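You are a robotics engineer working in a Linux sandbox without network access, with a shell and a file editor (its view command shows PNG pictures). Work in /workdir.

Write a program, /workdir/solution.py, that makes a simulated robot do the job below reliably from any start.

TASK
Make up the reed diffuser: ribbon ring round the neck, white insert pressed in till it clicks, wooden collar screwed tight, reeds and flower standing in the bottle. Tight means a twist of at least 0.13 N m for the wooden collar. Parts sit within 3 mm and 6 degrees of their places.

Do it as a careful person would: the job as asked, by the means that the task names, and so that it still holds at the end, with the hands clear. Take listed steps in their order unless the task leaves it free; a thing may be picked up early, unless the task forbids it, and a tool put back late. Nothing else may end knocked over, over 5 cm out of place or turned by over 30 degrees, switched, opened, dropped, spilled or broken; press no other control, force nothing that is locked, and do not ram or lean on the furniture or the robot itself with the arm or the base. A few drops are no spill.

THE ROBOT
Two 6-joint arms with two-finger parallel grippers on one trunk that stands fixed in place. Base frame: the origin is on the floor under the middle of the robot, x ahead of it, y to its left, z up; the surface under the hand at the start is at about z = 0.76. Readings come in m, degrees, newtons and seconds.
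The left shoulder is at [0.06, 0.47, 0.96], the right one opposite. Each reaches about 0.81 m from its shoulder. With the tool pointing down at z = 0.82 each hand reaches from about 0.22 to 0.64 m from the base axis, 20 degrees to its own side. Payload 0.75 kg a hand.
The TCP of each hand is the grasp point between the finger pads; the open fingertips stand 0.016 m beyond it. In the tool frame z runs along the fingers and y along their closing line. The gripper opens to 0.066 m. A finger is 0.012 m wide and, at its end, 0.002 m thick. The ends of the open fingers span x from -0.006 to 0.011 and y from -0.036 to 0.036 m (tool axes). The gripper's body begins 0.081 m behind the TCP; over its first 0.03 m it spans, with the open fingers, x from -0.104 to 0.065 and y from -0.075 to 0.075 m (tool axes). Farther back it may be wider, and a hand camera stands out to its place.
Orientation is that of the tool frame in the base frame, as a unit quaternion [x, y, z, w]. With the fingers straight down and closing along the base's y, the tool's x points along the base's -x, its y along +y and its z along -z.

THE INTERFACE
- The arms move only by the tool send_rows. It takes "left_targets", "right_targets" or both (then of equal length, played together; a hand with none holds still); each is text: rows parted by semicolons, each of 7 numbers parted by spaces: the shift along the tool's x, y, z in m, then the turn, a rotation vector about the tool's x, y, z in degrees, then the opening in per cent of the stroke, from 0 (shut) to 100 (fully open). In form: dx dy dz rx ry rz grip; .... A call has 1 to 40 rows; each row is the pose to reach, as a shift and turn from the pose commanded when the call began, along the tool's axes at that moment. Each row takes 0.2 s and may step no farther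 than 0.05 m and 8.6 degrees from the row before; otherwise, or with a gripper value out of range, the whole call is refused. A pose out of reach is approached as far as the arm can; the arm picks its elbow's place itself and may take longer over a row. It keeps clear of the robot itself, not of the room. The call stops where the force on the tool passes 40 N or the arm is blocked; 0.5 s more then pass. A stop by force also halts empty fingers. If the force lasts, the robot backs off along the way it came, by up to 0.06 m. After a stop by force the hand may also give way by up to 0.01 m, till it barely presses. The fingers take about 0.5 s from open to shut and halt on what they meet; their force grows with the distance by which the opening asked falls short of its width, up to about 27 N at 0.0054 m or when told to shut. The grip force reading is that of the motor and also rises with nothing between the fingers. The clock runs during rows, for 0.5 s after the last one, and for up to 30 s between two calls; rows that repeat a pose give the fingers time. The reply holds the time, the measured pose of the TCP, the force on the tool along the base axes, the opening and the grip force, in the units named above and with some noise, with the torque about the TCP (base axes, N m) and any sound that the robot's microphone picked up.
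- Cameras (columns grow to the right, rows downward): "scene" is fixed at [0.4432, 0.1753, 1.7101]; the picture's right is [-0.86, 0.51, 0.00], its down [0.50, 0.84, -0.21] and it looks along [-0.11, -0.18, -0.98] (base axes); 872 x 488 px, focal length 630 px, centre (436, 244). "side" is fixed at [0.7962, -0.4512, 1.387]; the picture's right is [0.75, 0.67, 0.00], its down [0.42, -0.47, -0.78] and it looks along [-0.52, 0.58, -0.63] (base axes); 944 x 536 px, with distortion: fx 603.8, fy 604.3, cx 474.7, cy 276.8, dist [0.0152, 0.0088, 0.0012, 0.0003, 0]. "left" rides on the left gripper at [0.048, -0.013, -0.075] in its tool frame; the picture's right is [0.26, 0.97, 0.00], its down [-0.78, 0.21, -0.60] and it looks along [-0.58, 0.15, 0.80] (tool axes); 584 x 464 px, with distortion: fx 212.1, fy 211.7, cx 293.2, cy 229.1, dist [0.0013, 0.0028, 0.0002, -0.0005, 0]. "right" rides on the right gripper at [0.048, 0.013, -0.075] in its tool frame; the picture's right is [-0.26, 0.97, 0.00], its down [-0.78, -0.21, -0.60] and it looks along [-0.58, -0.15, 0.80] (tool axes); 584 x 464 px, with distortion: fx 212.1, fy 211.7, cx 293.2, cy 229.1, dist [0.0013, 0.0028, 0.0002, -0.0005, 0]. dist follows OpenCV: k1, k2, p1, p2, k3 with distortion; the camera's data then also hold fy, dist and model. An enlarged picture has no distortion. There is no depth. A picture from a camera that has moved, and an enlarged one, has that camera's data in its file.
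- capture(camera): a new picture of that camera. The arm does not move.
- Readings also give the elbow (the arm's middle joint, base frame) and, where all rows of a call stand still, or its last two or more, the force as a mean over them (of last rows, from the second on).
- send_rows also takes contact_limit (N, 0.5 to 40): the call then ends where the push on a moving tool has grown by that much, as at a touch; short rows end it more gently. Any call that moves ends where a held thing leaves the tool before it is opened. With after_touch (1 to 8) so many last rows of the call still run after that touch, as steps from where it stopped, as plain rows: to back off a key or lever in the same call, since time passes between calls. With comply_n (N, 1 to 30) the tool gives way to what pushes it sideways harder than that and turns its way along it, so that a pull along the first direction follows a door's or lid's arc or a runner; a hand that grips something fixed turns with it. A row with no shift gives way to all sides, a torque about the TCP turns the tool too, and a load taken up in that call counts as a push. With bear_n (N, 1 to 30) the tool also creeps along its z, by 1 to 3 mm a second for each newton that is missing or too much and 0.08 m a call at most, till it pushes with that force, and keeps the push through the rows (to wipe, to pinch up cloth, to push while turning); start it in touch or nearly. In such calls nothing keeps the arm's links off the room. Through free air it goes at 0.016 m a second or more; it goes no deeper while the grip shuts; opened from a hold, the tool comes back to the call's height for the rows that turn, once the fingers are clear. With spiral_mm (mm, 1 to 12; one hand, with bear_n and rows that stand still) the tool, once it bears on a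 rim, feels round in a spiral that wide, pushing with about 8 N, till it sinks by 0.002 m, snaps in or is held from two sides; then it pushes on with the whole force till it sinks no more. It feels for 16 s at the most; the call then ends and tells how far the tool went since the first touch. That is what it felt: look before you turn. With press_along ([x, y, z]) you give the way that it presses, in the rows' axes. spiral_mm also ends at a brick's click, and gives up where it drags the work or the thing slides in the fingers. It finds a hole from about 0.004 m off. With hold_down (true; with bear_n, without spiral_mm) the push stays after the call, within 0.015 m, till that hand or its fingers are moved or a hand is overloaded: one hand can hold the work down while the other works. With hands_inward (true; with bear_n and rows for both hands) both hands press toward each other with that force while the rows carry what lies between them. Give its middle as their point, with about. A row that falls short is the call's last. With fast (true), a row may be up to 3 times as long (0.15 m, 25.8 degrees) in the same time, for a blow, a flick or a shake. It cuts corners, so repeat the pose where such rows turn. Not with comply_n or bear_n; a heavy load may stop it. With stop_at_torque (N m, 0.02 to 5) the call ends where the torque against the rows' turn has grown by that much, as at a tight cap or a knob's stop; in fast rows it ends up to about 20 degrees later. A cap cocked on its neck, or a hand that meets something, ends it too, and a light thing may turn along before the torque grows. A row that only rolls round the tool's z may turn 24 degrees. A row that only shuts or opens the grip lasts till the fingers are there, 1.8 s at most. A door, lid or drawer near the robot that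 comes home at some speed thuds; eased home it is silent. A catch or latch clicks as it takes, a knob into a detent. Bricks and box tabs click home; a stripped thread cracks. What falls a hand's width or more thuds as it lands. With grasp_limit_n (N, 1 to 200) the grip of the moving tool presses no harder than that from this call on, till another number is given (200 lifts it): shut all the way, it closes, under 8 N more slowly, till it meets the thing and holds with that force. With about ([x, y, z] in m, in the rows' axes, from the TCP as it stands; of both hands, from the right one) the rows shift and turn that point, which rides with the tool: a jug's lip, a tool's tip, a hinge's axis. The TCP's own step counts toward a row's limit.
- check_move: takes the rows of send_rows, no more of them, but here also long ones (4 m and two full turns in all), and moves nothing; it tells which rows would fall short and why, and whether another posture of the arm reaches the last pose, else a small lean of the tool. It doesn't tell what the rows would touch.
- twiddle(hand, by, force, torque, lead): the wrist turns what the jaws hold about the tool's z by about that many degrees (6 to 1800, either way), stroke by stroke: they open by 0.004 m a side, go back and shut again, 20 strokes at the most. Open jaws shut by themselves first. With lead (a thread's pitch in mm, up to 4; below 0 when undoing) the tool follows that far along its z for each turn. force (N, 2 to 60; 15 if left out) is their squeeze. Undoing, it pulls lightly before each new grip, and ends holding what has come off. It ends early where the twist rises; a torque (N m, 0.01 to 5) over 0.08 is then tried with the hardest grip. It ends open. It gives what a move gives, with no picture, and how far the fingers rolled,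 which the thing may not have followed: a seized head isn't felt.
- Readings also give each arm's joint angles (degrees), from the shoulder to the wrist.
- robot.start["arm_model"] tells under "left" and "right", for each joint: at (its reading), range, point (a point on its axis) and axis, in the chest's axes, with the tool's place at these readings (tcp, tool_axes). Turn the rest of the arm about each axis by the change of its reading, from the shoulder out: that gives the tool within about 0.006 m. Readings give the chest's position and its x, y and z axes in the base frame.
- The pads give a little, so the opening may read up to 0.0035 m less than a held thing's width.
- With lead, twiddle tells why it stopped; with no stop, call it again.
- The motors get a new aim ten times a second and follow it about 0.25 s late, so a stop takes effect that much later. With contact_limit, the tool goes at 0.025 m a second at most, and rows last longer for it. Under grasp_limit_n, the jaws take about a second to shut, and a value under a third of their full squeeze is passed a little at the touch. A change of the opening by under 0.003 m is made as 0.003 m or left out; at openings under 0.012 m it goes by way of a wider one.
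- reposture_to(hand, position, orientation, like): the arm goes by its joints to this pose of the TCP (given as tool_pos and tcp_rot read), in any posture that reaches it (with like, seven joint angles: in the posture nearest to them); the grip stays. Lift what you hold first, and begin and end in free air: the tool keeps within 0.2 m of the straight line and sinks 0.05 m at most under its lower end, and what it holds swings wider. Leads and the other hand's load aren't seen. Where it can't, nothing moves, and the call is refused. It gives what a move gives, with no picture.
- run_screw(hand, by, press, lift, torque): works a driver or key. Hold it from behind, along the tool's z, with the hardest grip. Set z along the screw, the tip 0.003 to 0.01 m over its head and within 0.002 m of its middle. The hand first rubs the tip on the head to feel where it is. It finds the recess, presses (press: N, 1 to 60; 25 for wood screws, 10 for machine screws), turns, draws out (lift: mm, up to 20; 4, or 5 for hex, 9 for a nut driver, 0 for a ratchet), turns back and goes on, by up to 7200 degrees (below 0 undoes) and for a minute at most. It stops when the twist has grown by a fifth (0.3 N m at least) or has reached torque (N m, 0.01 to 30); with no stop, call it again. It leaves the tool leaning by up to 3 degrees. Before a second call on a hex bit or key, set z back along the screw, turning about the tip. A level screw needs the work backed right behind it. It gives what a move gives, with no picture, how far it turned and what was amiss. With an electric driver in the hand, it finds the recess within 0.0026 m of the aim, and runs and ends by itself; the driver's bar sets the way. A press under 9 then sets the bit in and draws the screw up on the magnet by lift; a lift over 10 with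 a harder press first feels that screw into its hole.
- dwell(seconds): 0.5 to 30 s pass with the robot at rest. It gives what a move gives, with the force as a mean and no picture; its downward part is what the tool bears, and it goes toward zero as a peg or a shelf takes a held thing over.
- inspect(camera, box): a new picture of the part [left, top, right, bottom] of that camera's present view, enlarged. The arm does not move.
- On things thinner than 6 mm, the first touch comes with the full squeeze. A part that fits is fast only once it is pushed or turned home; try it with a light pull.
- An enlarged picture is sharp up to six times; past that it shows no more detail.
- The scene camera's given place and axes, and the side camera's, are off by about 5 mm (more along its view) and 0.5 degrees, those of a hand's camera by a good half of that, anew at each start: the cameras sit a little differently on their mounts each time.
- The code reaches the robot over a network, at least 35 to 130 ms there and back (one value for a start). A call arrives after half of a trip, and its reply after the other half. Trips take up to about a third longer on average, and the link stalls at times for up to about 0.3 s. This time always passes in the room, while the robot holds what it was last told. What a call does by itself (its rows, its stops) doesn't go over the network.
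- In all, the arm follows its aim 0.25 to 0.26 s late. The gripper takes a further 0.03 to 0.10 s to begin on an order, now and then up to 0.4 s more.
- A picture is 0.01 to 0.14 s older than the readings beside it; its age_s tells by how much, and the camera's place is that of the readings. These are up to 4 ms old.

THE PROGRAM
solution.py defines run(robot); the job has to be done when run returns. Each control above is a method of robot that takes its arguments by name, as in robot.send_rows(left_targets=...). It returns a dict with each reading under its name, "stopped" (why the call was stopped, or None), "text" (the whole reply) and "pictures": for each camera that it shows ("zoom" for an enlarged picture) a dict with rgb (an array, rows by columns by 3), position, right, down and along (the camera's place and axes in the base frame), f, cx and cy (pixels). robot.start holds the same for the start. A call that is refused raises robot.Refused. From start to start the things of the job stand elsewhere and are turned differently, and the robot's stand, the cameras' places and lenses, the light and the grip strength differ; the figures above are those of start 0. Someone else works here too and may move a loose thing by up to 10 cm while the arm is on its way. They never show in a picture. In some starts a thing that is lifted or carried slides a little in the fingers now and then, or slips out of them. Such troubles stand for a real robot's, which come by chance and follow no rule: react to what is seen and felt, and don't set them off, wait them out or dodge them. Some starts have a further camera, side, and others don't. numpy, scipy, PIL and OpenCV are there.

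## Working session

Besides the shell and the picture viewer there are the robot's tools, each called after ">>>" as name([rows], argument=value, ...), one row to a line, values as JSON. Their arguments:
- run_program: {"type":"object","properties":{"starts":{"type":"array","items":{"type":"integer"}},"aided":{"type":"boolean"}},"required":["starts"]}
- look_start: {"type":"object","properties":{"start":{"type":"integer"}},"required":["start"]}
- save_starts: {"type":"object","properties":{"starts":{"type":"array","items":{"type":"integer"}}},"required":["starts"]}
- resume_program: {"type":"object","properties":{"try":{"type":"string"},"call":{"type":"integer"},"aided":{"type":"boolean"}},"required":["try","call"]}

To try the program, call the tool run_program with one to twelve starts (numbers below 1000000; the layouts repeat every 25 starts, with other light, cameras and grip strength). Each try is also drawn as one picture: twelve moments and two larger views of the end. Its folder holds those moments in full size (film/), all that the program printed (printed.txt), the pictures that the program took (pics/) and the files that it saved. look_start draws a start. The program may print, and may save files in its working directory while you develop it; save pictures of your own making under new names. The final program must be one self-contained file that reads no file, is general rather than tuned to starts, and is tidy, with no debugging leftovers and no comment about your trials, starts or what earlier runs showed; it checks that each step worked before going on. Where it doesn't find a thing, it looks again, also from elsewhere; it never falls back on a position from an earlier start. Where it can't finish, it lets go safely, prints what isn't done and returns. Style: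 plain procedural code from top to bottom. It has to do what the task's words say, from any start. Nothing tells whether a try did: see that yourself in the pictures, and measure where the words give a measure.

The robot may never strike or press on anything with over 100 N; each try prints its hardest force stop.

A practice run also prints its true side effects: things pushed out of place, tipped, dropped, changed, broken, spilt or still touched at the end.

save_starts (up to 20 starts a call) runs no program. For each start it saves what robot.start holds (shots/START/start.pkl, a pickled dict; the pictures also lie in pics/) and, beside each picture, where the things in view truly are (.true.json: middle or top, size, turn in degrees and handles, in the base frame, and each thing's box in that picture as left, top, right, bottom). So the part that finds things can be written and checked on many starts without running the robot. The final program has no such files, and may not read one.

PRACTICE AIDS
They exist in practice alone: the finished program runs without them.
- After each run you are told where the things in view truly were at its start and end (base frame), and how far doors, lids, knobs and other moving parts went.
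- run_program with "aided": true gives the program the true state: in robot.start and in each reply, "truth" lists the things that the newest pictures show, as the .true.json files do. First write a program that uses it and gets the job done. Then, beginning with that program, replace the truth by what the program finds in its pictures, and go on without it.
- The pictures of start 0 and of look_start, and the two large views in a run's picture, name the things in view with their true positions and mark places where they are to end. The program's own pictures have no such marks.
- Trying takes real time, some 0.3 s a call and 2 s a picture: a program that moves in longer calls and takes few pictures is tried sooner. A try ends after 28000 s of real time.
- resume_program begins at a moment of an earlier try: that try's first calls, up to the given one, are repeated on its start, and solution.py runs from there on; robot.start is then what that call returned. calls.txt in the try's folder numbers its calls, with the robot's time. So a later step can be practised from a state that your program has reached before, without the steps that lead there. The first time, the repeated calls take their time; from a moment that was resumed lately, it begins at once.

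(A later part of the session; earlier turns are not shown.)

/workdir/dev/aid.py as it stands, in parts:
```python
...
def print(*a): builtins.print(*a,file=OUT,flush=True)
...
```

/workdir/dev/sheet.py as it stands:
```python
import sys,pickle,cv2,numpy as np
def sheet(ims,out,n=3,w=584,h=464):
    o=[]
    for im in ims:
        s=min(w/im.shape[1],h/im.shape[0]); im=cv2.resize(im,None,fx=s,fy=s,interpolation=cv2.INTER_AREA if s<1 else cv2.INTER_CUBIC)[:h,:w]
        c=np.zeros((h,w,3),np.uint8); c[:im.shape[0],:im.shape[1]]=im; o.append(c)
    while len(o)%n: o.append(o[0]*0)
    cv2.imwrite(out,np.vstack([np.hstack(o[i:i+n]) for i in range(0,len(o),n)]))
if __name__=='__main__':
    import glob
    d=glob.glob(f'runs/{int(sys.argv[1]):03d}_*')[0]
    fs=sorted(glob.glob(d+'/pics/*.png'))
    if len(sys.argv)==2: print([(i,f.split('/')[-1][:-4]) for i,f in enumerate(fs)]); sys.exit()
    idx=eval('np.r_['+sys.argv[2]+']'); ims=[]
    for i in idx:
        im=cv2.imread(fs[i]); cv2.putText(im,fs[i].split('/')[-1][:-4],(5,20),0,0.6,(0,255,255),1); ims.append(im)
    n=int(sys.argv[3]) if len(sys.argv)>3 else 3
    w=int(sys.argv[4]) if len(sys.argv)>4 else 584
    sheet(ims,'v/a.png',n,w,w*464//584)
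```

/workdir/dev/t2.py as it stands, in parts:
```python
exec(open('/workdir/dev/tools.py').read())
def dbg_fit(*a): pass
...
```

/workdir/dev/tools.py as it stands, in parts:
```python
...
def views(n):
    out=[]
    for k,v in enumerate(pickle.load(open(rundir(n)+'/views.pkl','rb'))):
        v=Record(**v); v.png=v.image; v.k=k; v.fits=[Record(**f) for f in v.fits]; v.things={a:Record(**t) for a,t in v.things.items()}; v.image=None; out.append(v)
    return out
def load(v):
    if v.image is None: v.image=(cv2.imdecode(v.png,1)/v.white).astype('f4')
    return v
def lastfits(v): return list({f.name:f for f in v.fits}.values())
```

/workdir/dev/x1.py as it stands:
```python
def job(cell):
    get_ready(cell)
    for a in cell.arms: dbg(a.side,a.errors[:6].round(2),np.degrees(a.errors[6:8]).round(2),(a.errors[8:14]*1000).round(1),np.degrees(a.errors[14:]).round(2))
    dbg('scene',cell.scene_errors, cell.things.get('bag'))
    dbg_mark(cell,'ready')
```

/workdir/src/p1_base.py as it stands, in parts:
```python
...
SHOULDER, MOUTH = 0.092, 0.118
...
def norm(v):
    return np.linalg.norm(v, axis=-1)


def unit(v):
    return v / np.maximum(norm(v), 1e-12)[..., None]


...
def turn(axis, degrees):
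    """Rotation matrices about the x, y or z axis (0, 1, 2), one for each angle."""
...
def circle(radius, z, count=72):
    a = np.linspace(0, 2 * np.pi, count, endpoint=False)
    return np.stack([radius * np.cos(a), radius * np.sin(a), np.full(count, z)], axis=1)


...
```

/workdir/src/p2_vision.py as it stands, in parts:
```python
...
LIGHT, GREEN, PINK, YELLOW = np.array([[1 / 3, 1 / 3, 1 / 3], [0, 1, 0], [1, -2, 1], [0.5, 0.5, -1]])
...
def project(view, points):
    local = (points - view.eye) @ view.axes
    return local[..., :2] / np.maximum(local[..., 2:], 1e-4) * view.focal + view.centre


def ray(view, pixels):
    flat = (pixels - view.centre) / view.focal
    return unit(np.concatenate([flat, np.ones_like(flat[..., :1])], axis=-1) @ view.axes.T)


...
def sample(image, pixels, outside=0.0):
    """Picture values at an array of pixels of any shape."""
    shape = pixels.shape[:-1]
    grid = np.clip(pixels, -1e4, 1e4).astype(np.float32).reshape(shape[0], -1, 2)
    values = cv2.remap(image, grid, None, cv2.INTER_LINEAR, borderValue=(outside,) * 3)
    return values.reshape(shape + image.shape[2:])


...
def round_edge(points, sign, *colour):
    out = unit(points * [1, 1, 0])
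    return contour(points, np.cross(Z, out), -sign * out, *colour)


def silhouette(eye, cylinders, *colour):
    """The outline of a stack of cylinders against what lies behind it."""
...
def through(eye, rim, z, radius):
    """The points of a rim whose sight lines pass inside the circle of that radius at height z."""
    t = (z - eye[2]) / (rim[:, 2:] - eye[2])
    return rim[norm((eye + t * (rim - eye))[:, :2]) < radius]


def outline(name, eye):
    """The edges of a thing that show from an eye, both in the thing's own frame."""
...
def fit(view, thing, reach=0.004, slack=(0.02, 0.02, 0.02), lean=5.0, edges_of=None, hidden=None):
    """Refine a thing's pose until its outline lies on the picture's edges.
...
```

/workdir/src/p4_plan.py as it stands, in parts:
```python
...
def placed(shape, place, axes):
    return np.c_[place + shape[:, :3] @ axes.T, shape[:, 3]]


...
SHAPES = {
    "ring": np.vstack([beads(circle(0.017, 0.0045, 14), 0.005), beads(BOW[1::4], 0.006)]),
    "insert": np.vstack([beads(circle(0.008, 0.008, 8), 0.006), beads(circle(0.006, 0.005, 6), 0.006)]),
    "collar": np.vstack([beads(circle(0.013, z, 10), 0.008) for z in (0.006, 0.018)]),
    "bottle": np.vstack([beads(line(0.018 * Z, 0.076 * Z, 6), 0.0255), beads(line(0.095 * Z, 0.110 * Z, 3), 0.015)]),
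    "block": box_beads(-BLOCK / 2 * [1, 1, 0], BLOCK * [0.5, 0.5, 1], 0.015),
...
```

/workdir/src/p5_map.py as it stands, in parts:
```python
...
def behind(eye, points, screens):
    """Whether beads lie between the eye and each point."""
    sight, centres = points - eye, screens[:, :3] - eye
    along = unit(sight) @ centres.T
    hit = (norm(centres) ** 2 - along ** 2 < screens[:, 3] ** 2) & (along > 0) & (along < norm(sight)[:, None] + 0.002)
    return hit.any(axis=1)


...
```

View /workdir/v/a.png

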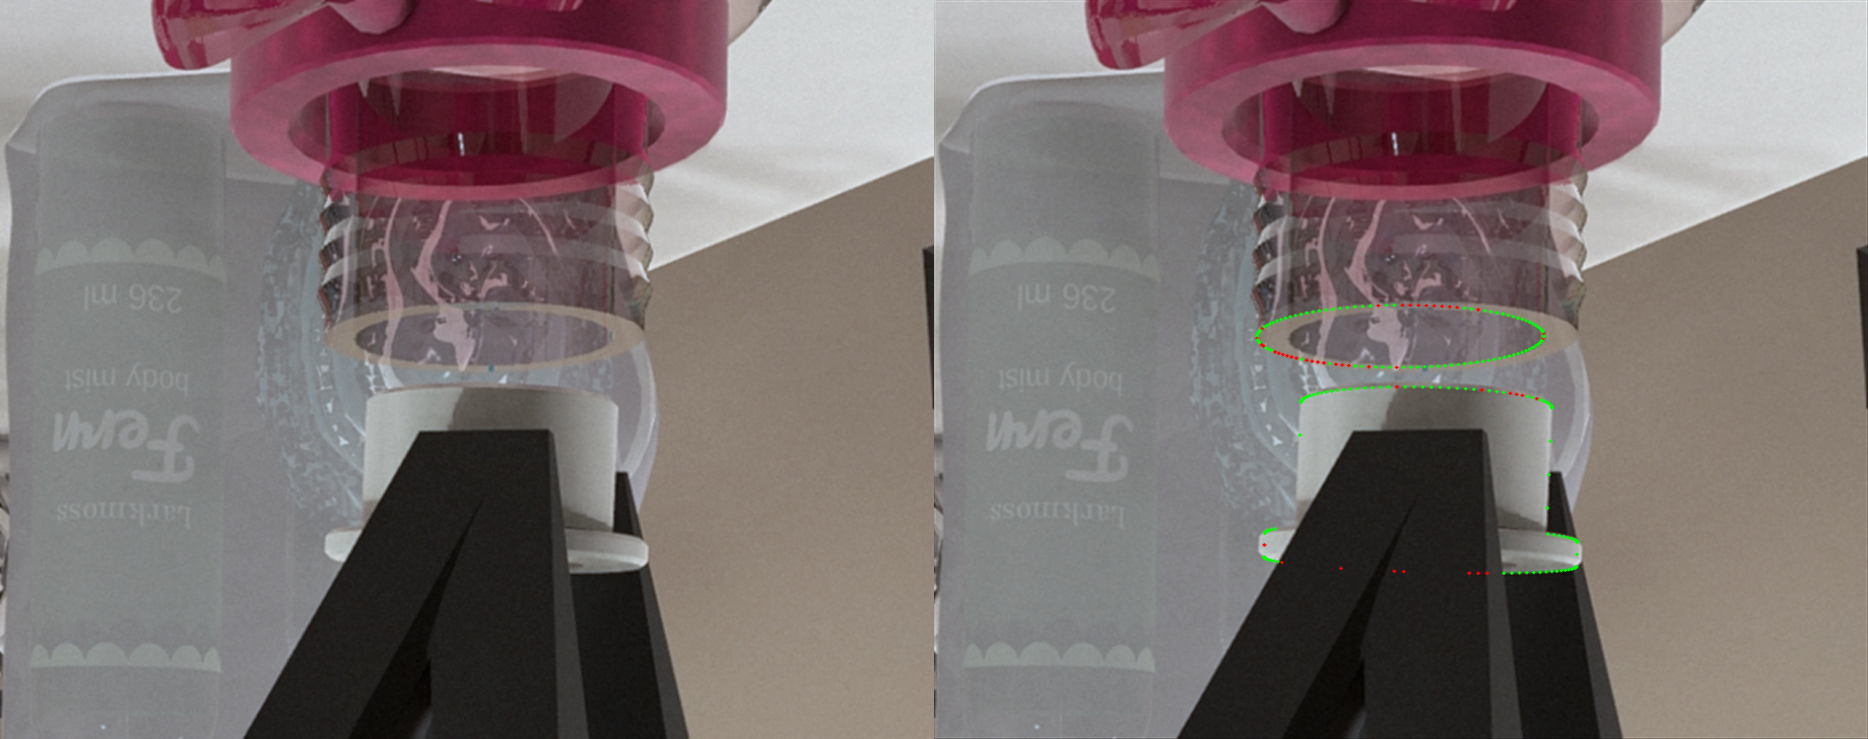

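```bash
cd /workdir && cat > /tmp/a.py <<'E'
exec(open('/workdir/dev/tools.py').read())
V=views(23); v=load(V[0]); b=v.things['bottle']
from scipy.optimize import minimize
# hand-seeded mouth: outer + inner circles
def mo(name,eye): return np.vstack([round_edge(circle(0.013,MOUTH,120),1,GREEN,0.03,0.15,True),round_edge(circle(0.0105,MOUTH,120),1,GREEN,0.03,0.15,True)])
c=np.array([485/1.6,336/1.6]); d=1270*0.026/(322/1.6)
m=v.eye+ray(v,c)*d/(ray(v,c)@v.axes[:,2]); print(m,d,norm(m-v.eye))
B=m-MOUTH*Z
s=50
dd=unit((B-v.eye)*[1,1,0]); u=np.cross(dd,Z)
a,z=np.meshgrid(np.arange(-.016,.016,0.001/s),np.arange(.140,.113,-0.001/s))
im=sample(v.image,project(v,B+a[...,None]*u+z[...,None]*Z))
im=np.ascontiguousarray(np.clip((im[:,:,::-1]-0.2)*300,0,255).astype('u1'))
for k in range(-16,17):
    for n in range(113,141): cv2.circle(im,((k+16)*s,(140-n)*s),2,(0,255,255) if k%5==0 or n%5==0 else (255,128,0),-1)
for n in range(115,141,5): cv2.putText(im,str(n),(2,(140-n)*s),0,0.6,(0,255,255),1)
cv2.imwrite('v/a.png',im)
E
python /tmp/a.py
```

```text
[0.4385 0.0811 0.8777] 0.16407453416149068 0.16945681598626505
```

View /workdir/v/a.png

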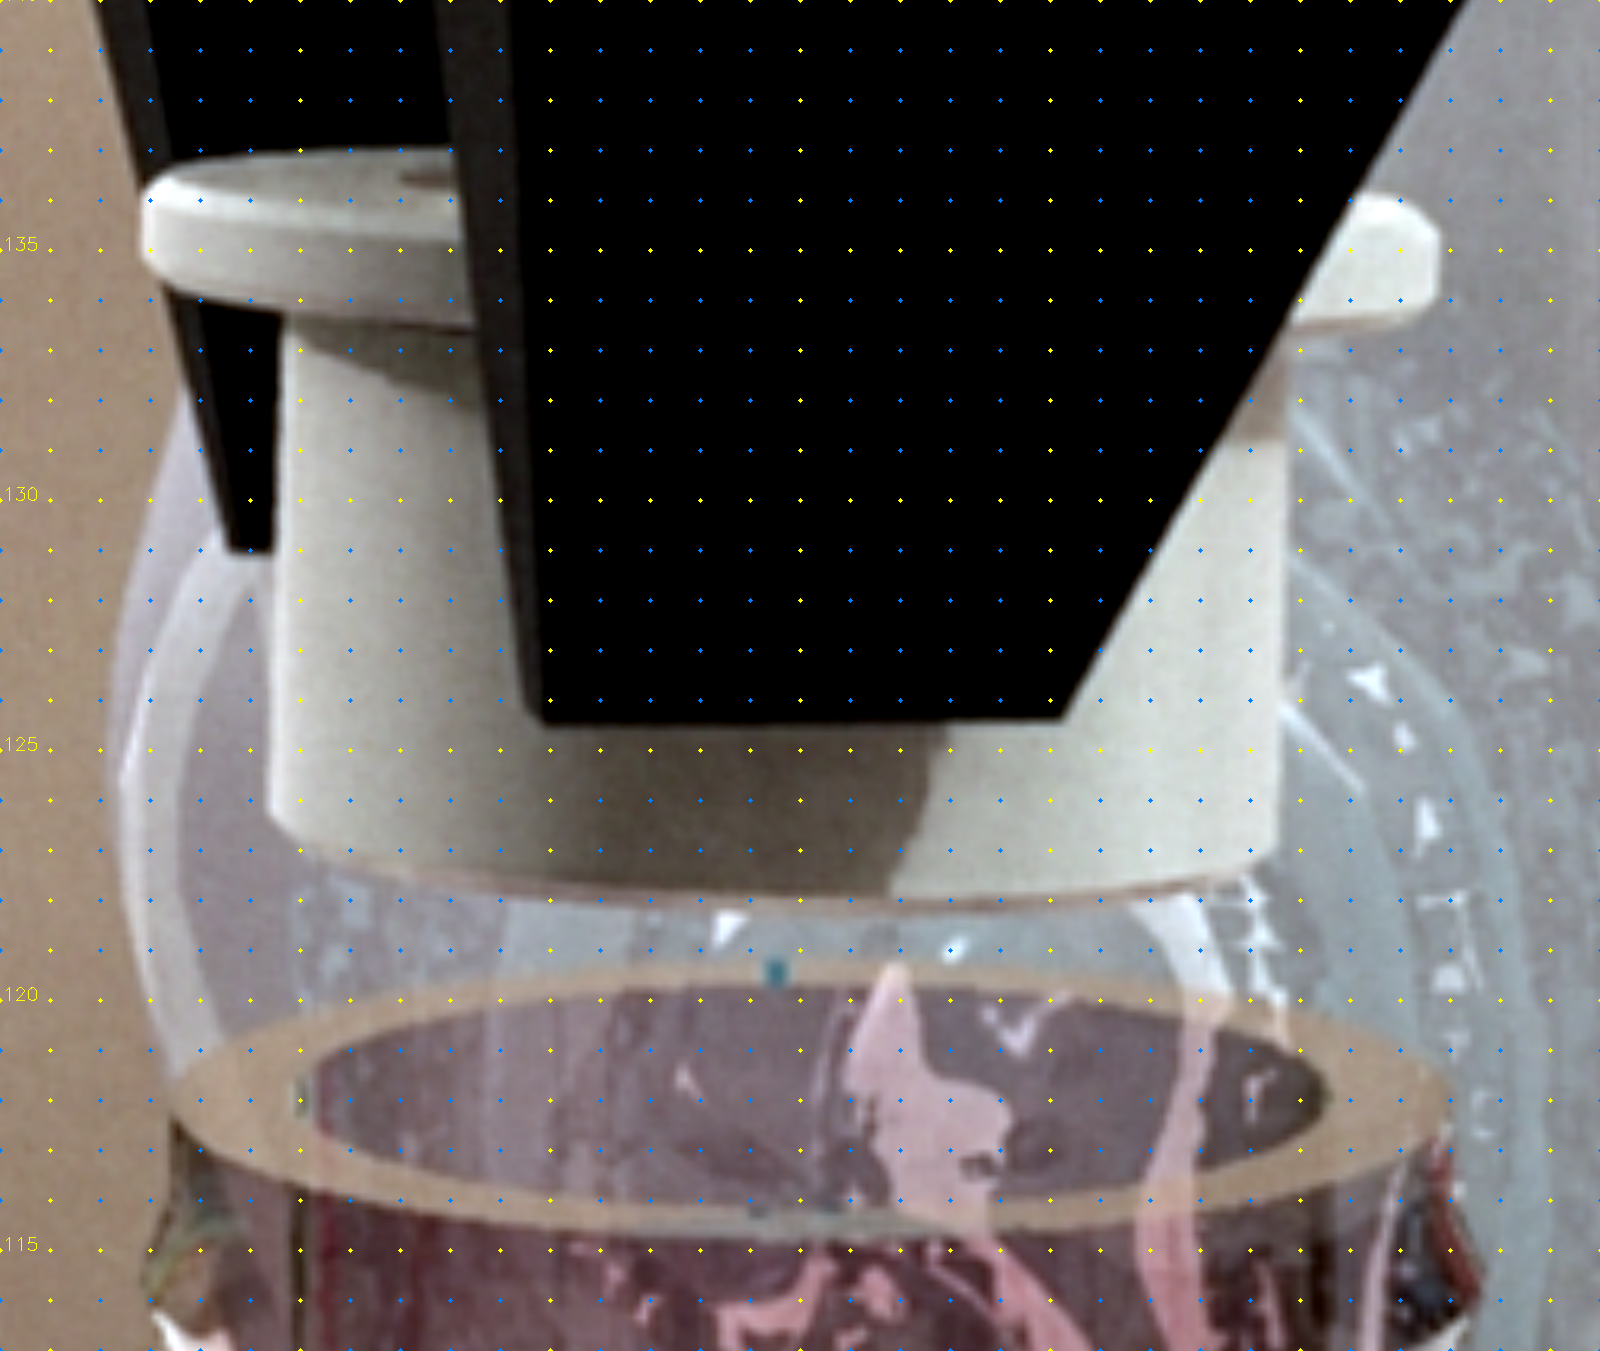

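```bash
cd /workdir
cat > /tmp/a.py <<'E'
exec(open('/workdir/dev/tools.py').read())
V=views(23); V19=views(19)
def edges(d,eye):
    rh,zh,rb,rc=d
    st=[(rc,0,0.0004),(0.01003,0.0004,0.0105),(0.0126,0.0105,0.0109),(0.01296,0.0109,0.0122),(0.0125,0.0122,0.0127)]; col=(GREEN,0.04,0.25,True)
    up,lo=circle(rh,zh,96),circle(rb,0,96)
    return np.vstack([silhouette(eye,st,*col),round_edge(np.vstack([through(eye,up,0,rb),through(eye,lo,zh,rh)]),-1,*col)])
d=np.array([0.007,0.0117,0.007,0.0096])
for it in range(3):
  A={}
  for v in [V[2]]+[V19[k] for k in (2,5,7,9,11)]:
    v=load(v); f0=lastfits(v)[0]
    hid=lambda p: behind(v.eye,p,v.screens)
    eo=lambda n,e: edges(d,e); eo2=lambda n,e: (lambda E:E[norm(E[:,:2])>0.009])(edges(d,e))
    f=fit(v,f0,reach=0.001,edges_of=eo,hidden=hid,lean=8); f=fit(v,f,reach=0.0005,edges_of=eo,hidden=hid,lean=8)
    px,q,good,us,ed=f.debug
    P=f.place+ed[:,:3]@f.axes.T; sc=v.focal[0]/norm(P-v.eye)
    nrm=unit(project(v,P+1e-4*ed[:,6:9]@f.axes.T)-px)
    off=-np.sum((q-px)*nrm,1)/sc*1000; r=norm(ed[:,:2]); z=ed[:,2]
    def m(sel,key):
        sel=sel&us&(np.abs(off)<0.4)
        if sel.sum()>3: A.setdefault(key,[]).append(np.median(off[sel]))
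        return key+' %5.2f/%.2f(%2d)'%(np.median(off[sel]),np.std(off[sel]),sel.sum()) if sel.sum()>3 else ' '*14
    tp,ta=v.tool
    s=('%.2f'%f.match,((f.place-tp)@ta*1000).round(2),((f.axes[:,2]@ta)[:2]*57.3).round(1),m((r>.012)&(z>.0126),'ftop'),m((r>.012)&(z>.012)&(z<.0126),'fmid'),m((r>.012)&(z<.0115),'fbot'),m((r>.009)&(r<.012)&(z<.0005),'pbot'),m((r<.009)&(z>0.005),'hup'),m((r<.009)&(z<0.005),'hlo'))
    if it in(2,): print(*s)
    if v is V[2]: I=f
  M={k:np.mean(a)/1000 for k,a in A.items()}
  d[0]-=M['hup']; d[2]-=M['hlo']; print(d*1000)
v=load(V[1]); ring=v.things['ring']
scr=np.vstack([v.screens,placed(SHAPES['ring'],ring.place,turn(2,-45)),placed(SHAPES['insert'],I.place,I.axes)]); hid=lambda p: behind(v.eye,p,scr)
for R in (0.0128,0.0129,0.013):
  def ro(name,eye):
    body = outline(name, eye)
    return np.vstack([body[body[:, 2] < SHOULDER + 1e-4], round_edge(circle(R, MOUTH, 120), 1, GREEN, 0.03, 0.15, True)])
  f=fit(v,lastfits(v)[0],reach=0.0007,edges_of=ro,hidden=hid,lean=0.3,slack=(.002,)*3); m=f.place+MOUTH*f.axes[:,2]
  print(R,f.match,m,((I.place-m)@v.tool[1]*1000))
E
python /tmp/a.py
```

```text
[ 6.9862 11.7     7.0244  9.6   ]
[ 6.9632 11.7     7.052   9.6   ]
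0.93 [-0.91 -0.67 19.33] [ 1.6 -0.6]                fmid -0.01/0.09(49) fbot -0.01/0.11(17) pbot  0.05/0.06(28) hup  0.03/0.10(30) hlo -0.03/0.07(37)
0.80 [-1.54 -0.33 20.22] [ 1.  -0.3]                fmid -0.00/0.08(46) fbot -0.00/0.06(18) pbot  0.03/0.13(30) hup -0.00/0.06(30) hlo -0.01/0.05(36)
0.80 [-1.54 -0.34 20.22] [ 1.  -0.3]                fmid -0.00/0.07(46) fbot  0.01/0.09(18) pbot  0.02/0.14(30) hup -0.00/0.05(30) hlo -0.02/0.05(37)
0.82 [-1.59 -0.33 20.3 ] [ 1.  -0.3]                fmid -0.00/0.07(46) fbot -0.00/0.06(18) pbot  0.04/0.11(30) hup -0.02/0.05(30) hlo -0.02/0.05(36)
0.91 [-0.7  -0.44 19.17] [ 0.8 -2.1]                fmid -0.01/0.08(49) fbot  0.01/0.09(17) pbot  0.01/0.03(29) hup  0.02/0.08(30) hlo -0.01/0.13(37)
0.93 [-0.64 -0.55 19.07] [ 1.3 -1.1]                fmid -0.03/0.06(49) fbot  0.00/0.10(17) pbot  0.02/0.02(28) hup  0.06/0.09(30) hlo -0.05/0.06(37)
[ 6.9488 11.7     7.0749  9.6   ]
0.0128 0.7435897435897436 [0.4405 0.0814 0.8786] [ 0.7096 -0.3847 -4.707 ]
0.0129 0.7243589743589743 [0.4405 0.0814 0.8789] [ 0.7131 -0.3352 -4.4133]
0.013 0.7225806451612903 [0.4405 0.0814 0.8792] [ 0.7282 -0.3408 -4.1586]
```

```bash
cd /workdir && ls && wc -l src/*.py dev/*.py && cat build.sh
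```

```text
build.sh
camerr.py
dev
mont.py
pics
runs
shots
solution.py
src
start0
summ.py
v
   80 src/p1_base.py
  311 src/p2_vision.py
  262 src/p3_arm.py
  140 src/p4_plan.py
  260 src/p5_map.py
  175 src/p6_parts.py
   33 dev/aid.py
   24 dev/c1.py
   48 dev/c2.py
   53 dev/dbg.py
   22 dev/e1.py
   20 dev/e10.py
   16 dev/e2.py
   21 dev/e3.py
   27 dev/e4.py
   23 dev/e5.py
   36 dev/e6.py
   23 dev/e7.py
   12 dev/e8.py
   12 dev/e9.py
    3 dev/ed.py
   58 dev/kin.py
   49 dev/lib0.py
   10 dev/m1.py
   17 dev/m2.py
   19 dev/sheet.py
    7 dev/show.py
    5 dev/t1.py
   15 dev/t2.py
   41 dev/tools.py
    5 dev/x1.py
   20 dev/x2.py
   12 dev/x3.py
   23 dev/x4.py
 1882 total
#!/bin/bash
# build.sh            -> full debug build;  build.sh x1 [cell.pkl] -> experiment dev/x1.py (optionally resumed from a saved cell); build.sh final
cd /workdir
if [ "$1" = final ]; then cat src/p*.py | grep -v '#DBG' > solution.py; exit; fi
cat src/p*.py dev/dbg.py > solution.py
if [ -n "$1" ] && [ "$1" != - ]; then cat dev/$1.py >> solution.py; fi
python - "$2" >> solution.py <<'PY'
import sys,base64,zlib,pickle,re
f=sys.argv[1]
if f:
    c=pickle.load(open(f,'rb'))
    import numpy as np
    for p in c.cameras.values(): p['rgb']=np.zeros_like(p['rgb'])
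    print('_CELL=%r'%base64.b64encode(zlib.compress(pickle.dumps(c)))); print('_ST.calls=%s'%re.findall(r'_(\d+)\.pkl',f)[0])
else: print('_CELL=None')
print('''
def run(robot):
    import base64,zlib,traceback
    robot=dbg_wrap(robot)
    if _CELL: cell=_pk.loads(zlib.decompress(base64.b64decode(_CELL))); cell.robot=robot
    else: cell=make_cell(robot)
    try: job(cell)
    except Exception: dbg(traceback.format_exc()); print(traceback.format_exc()[-300:])
    dbg_end()''')
PY
```

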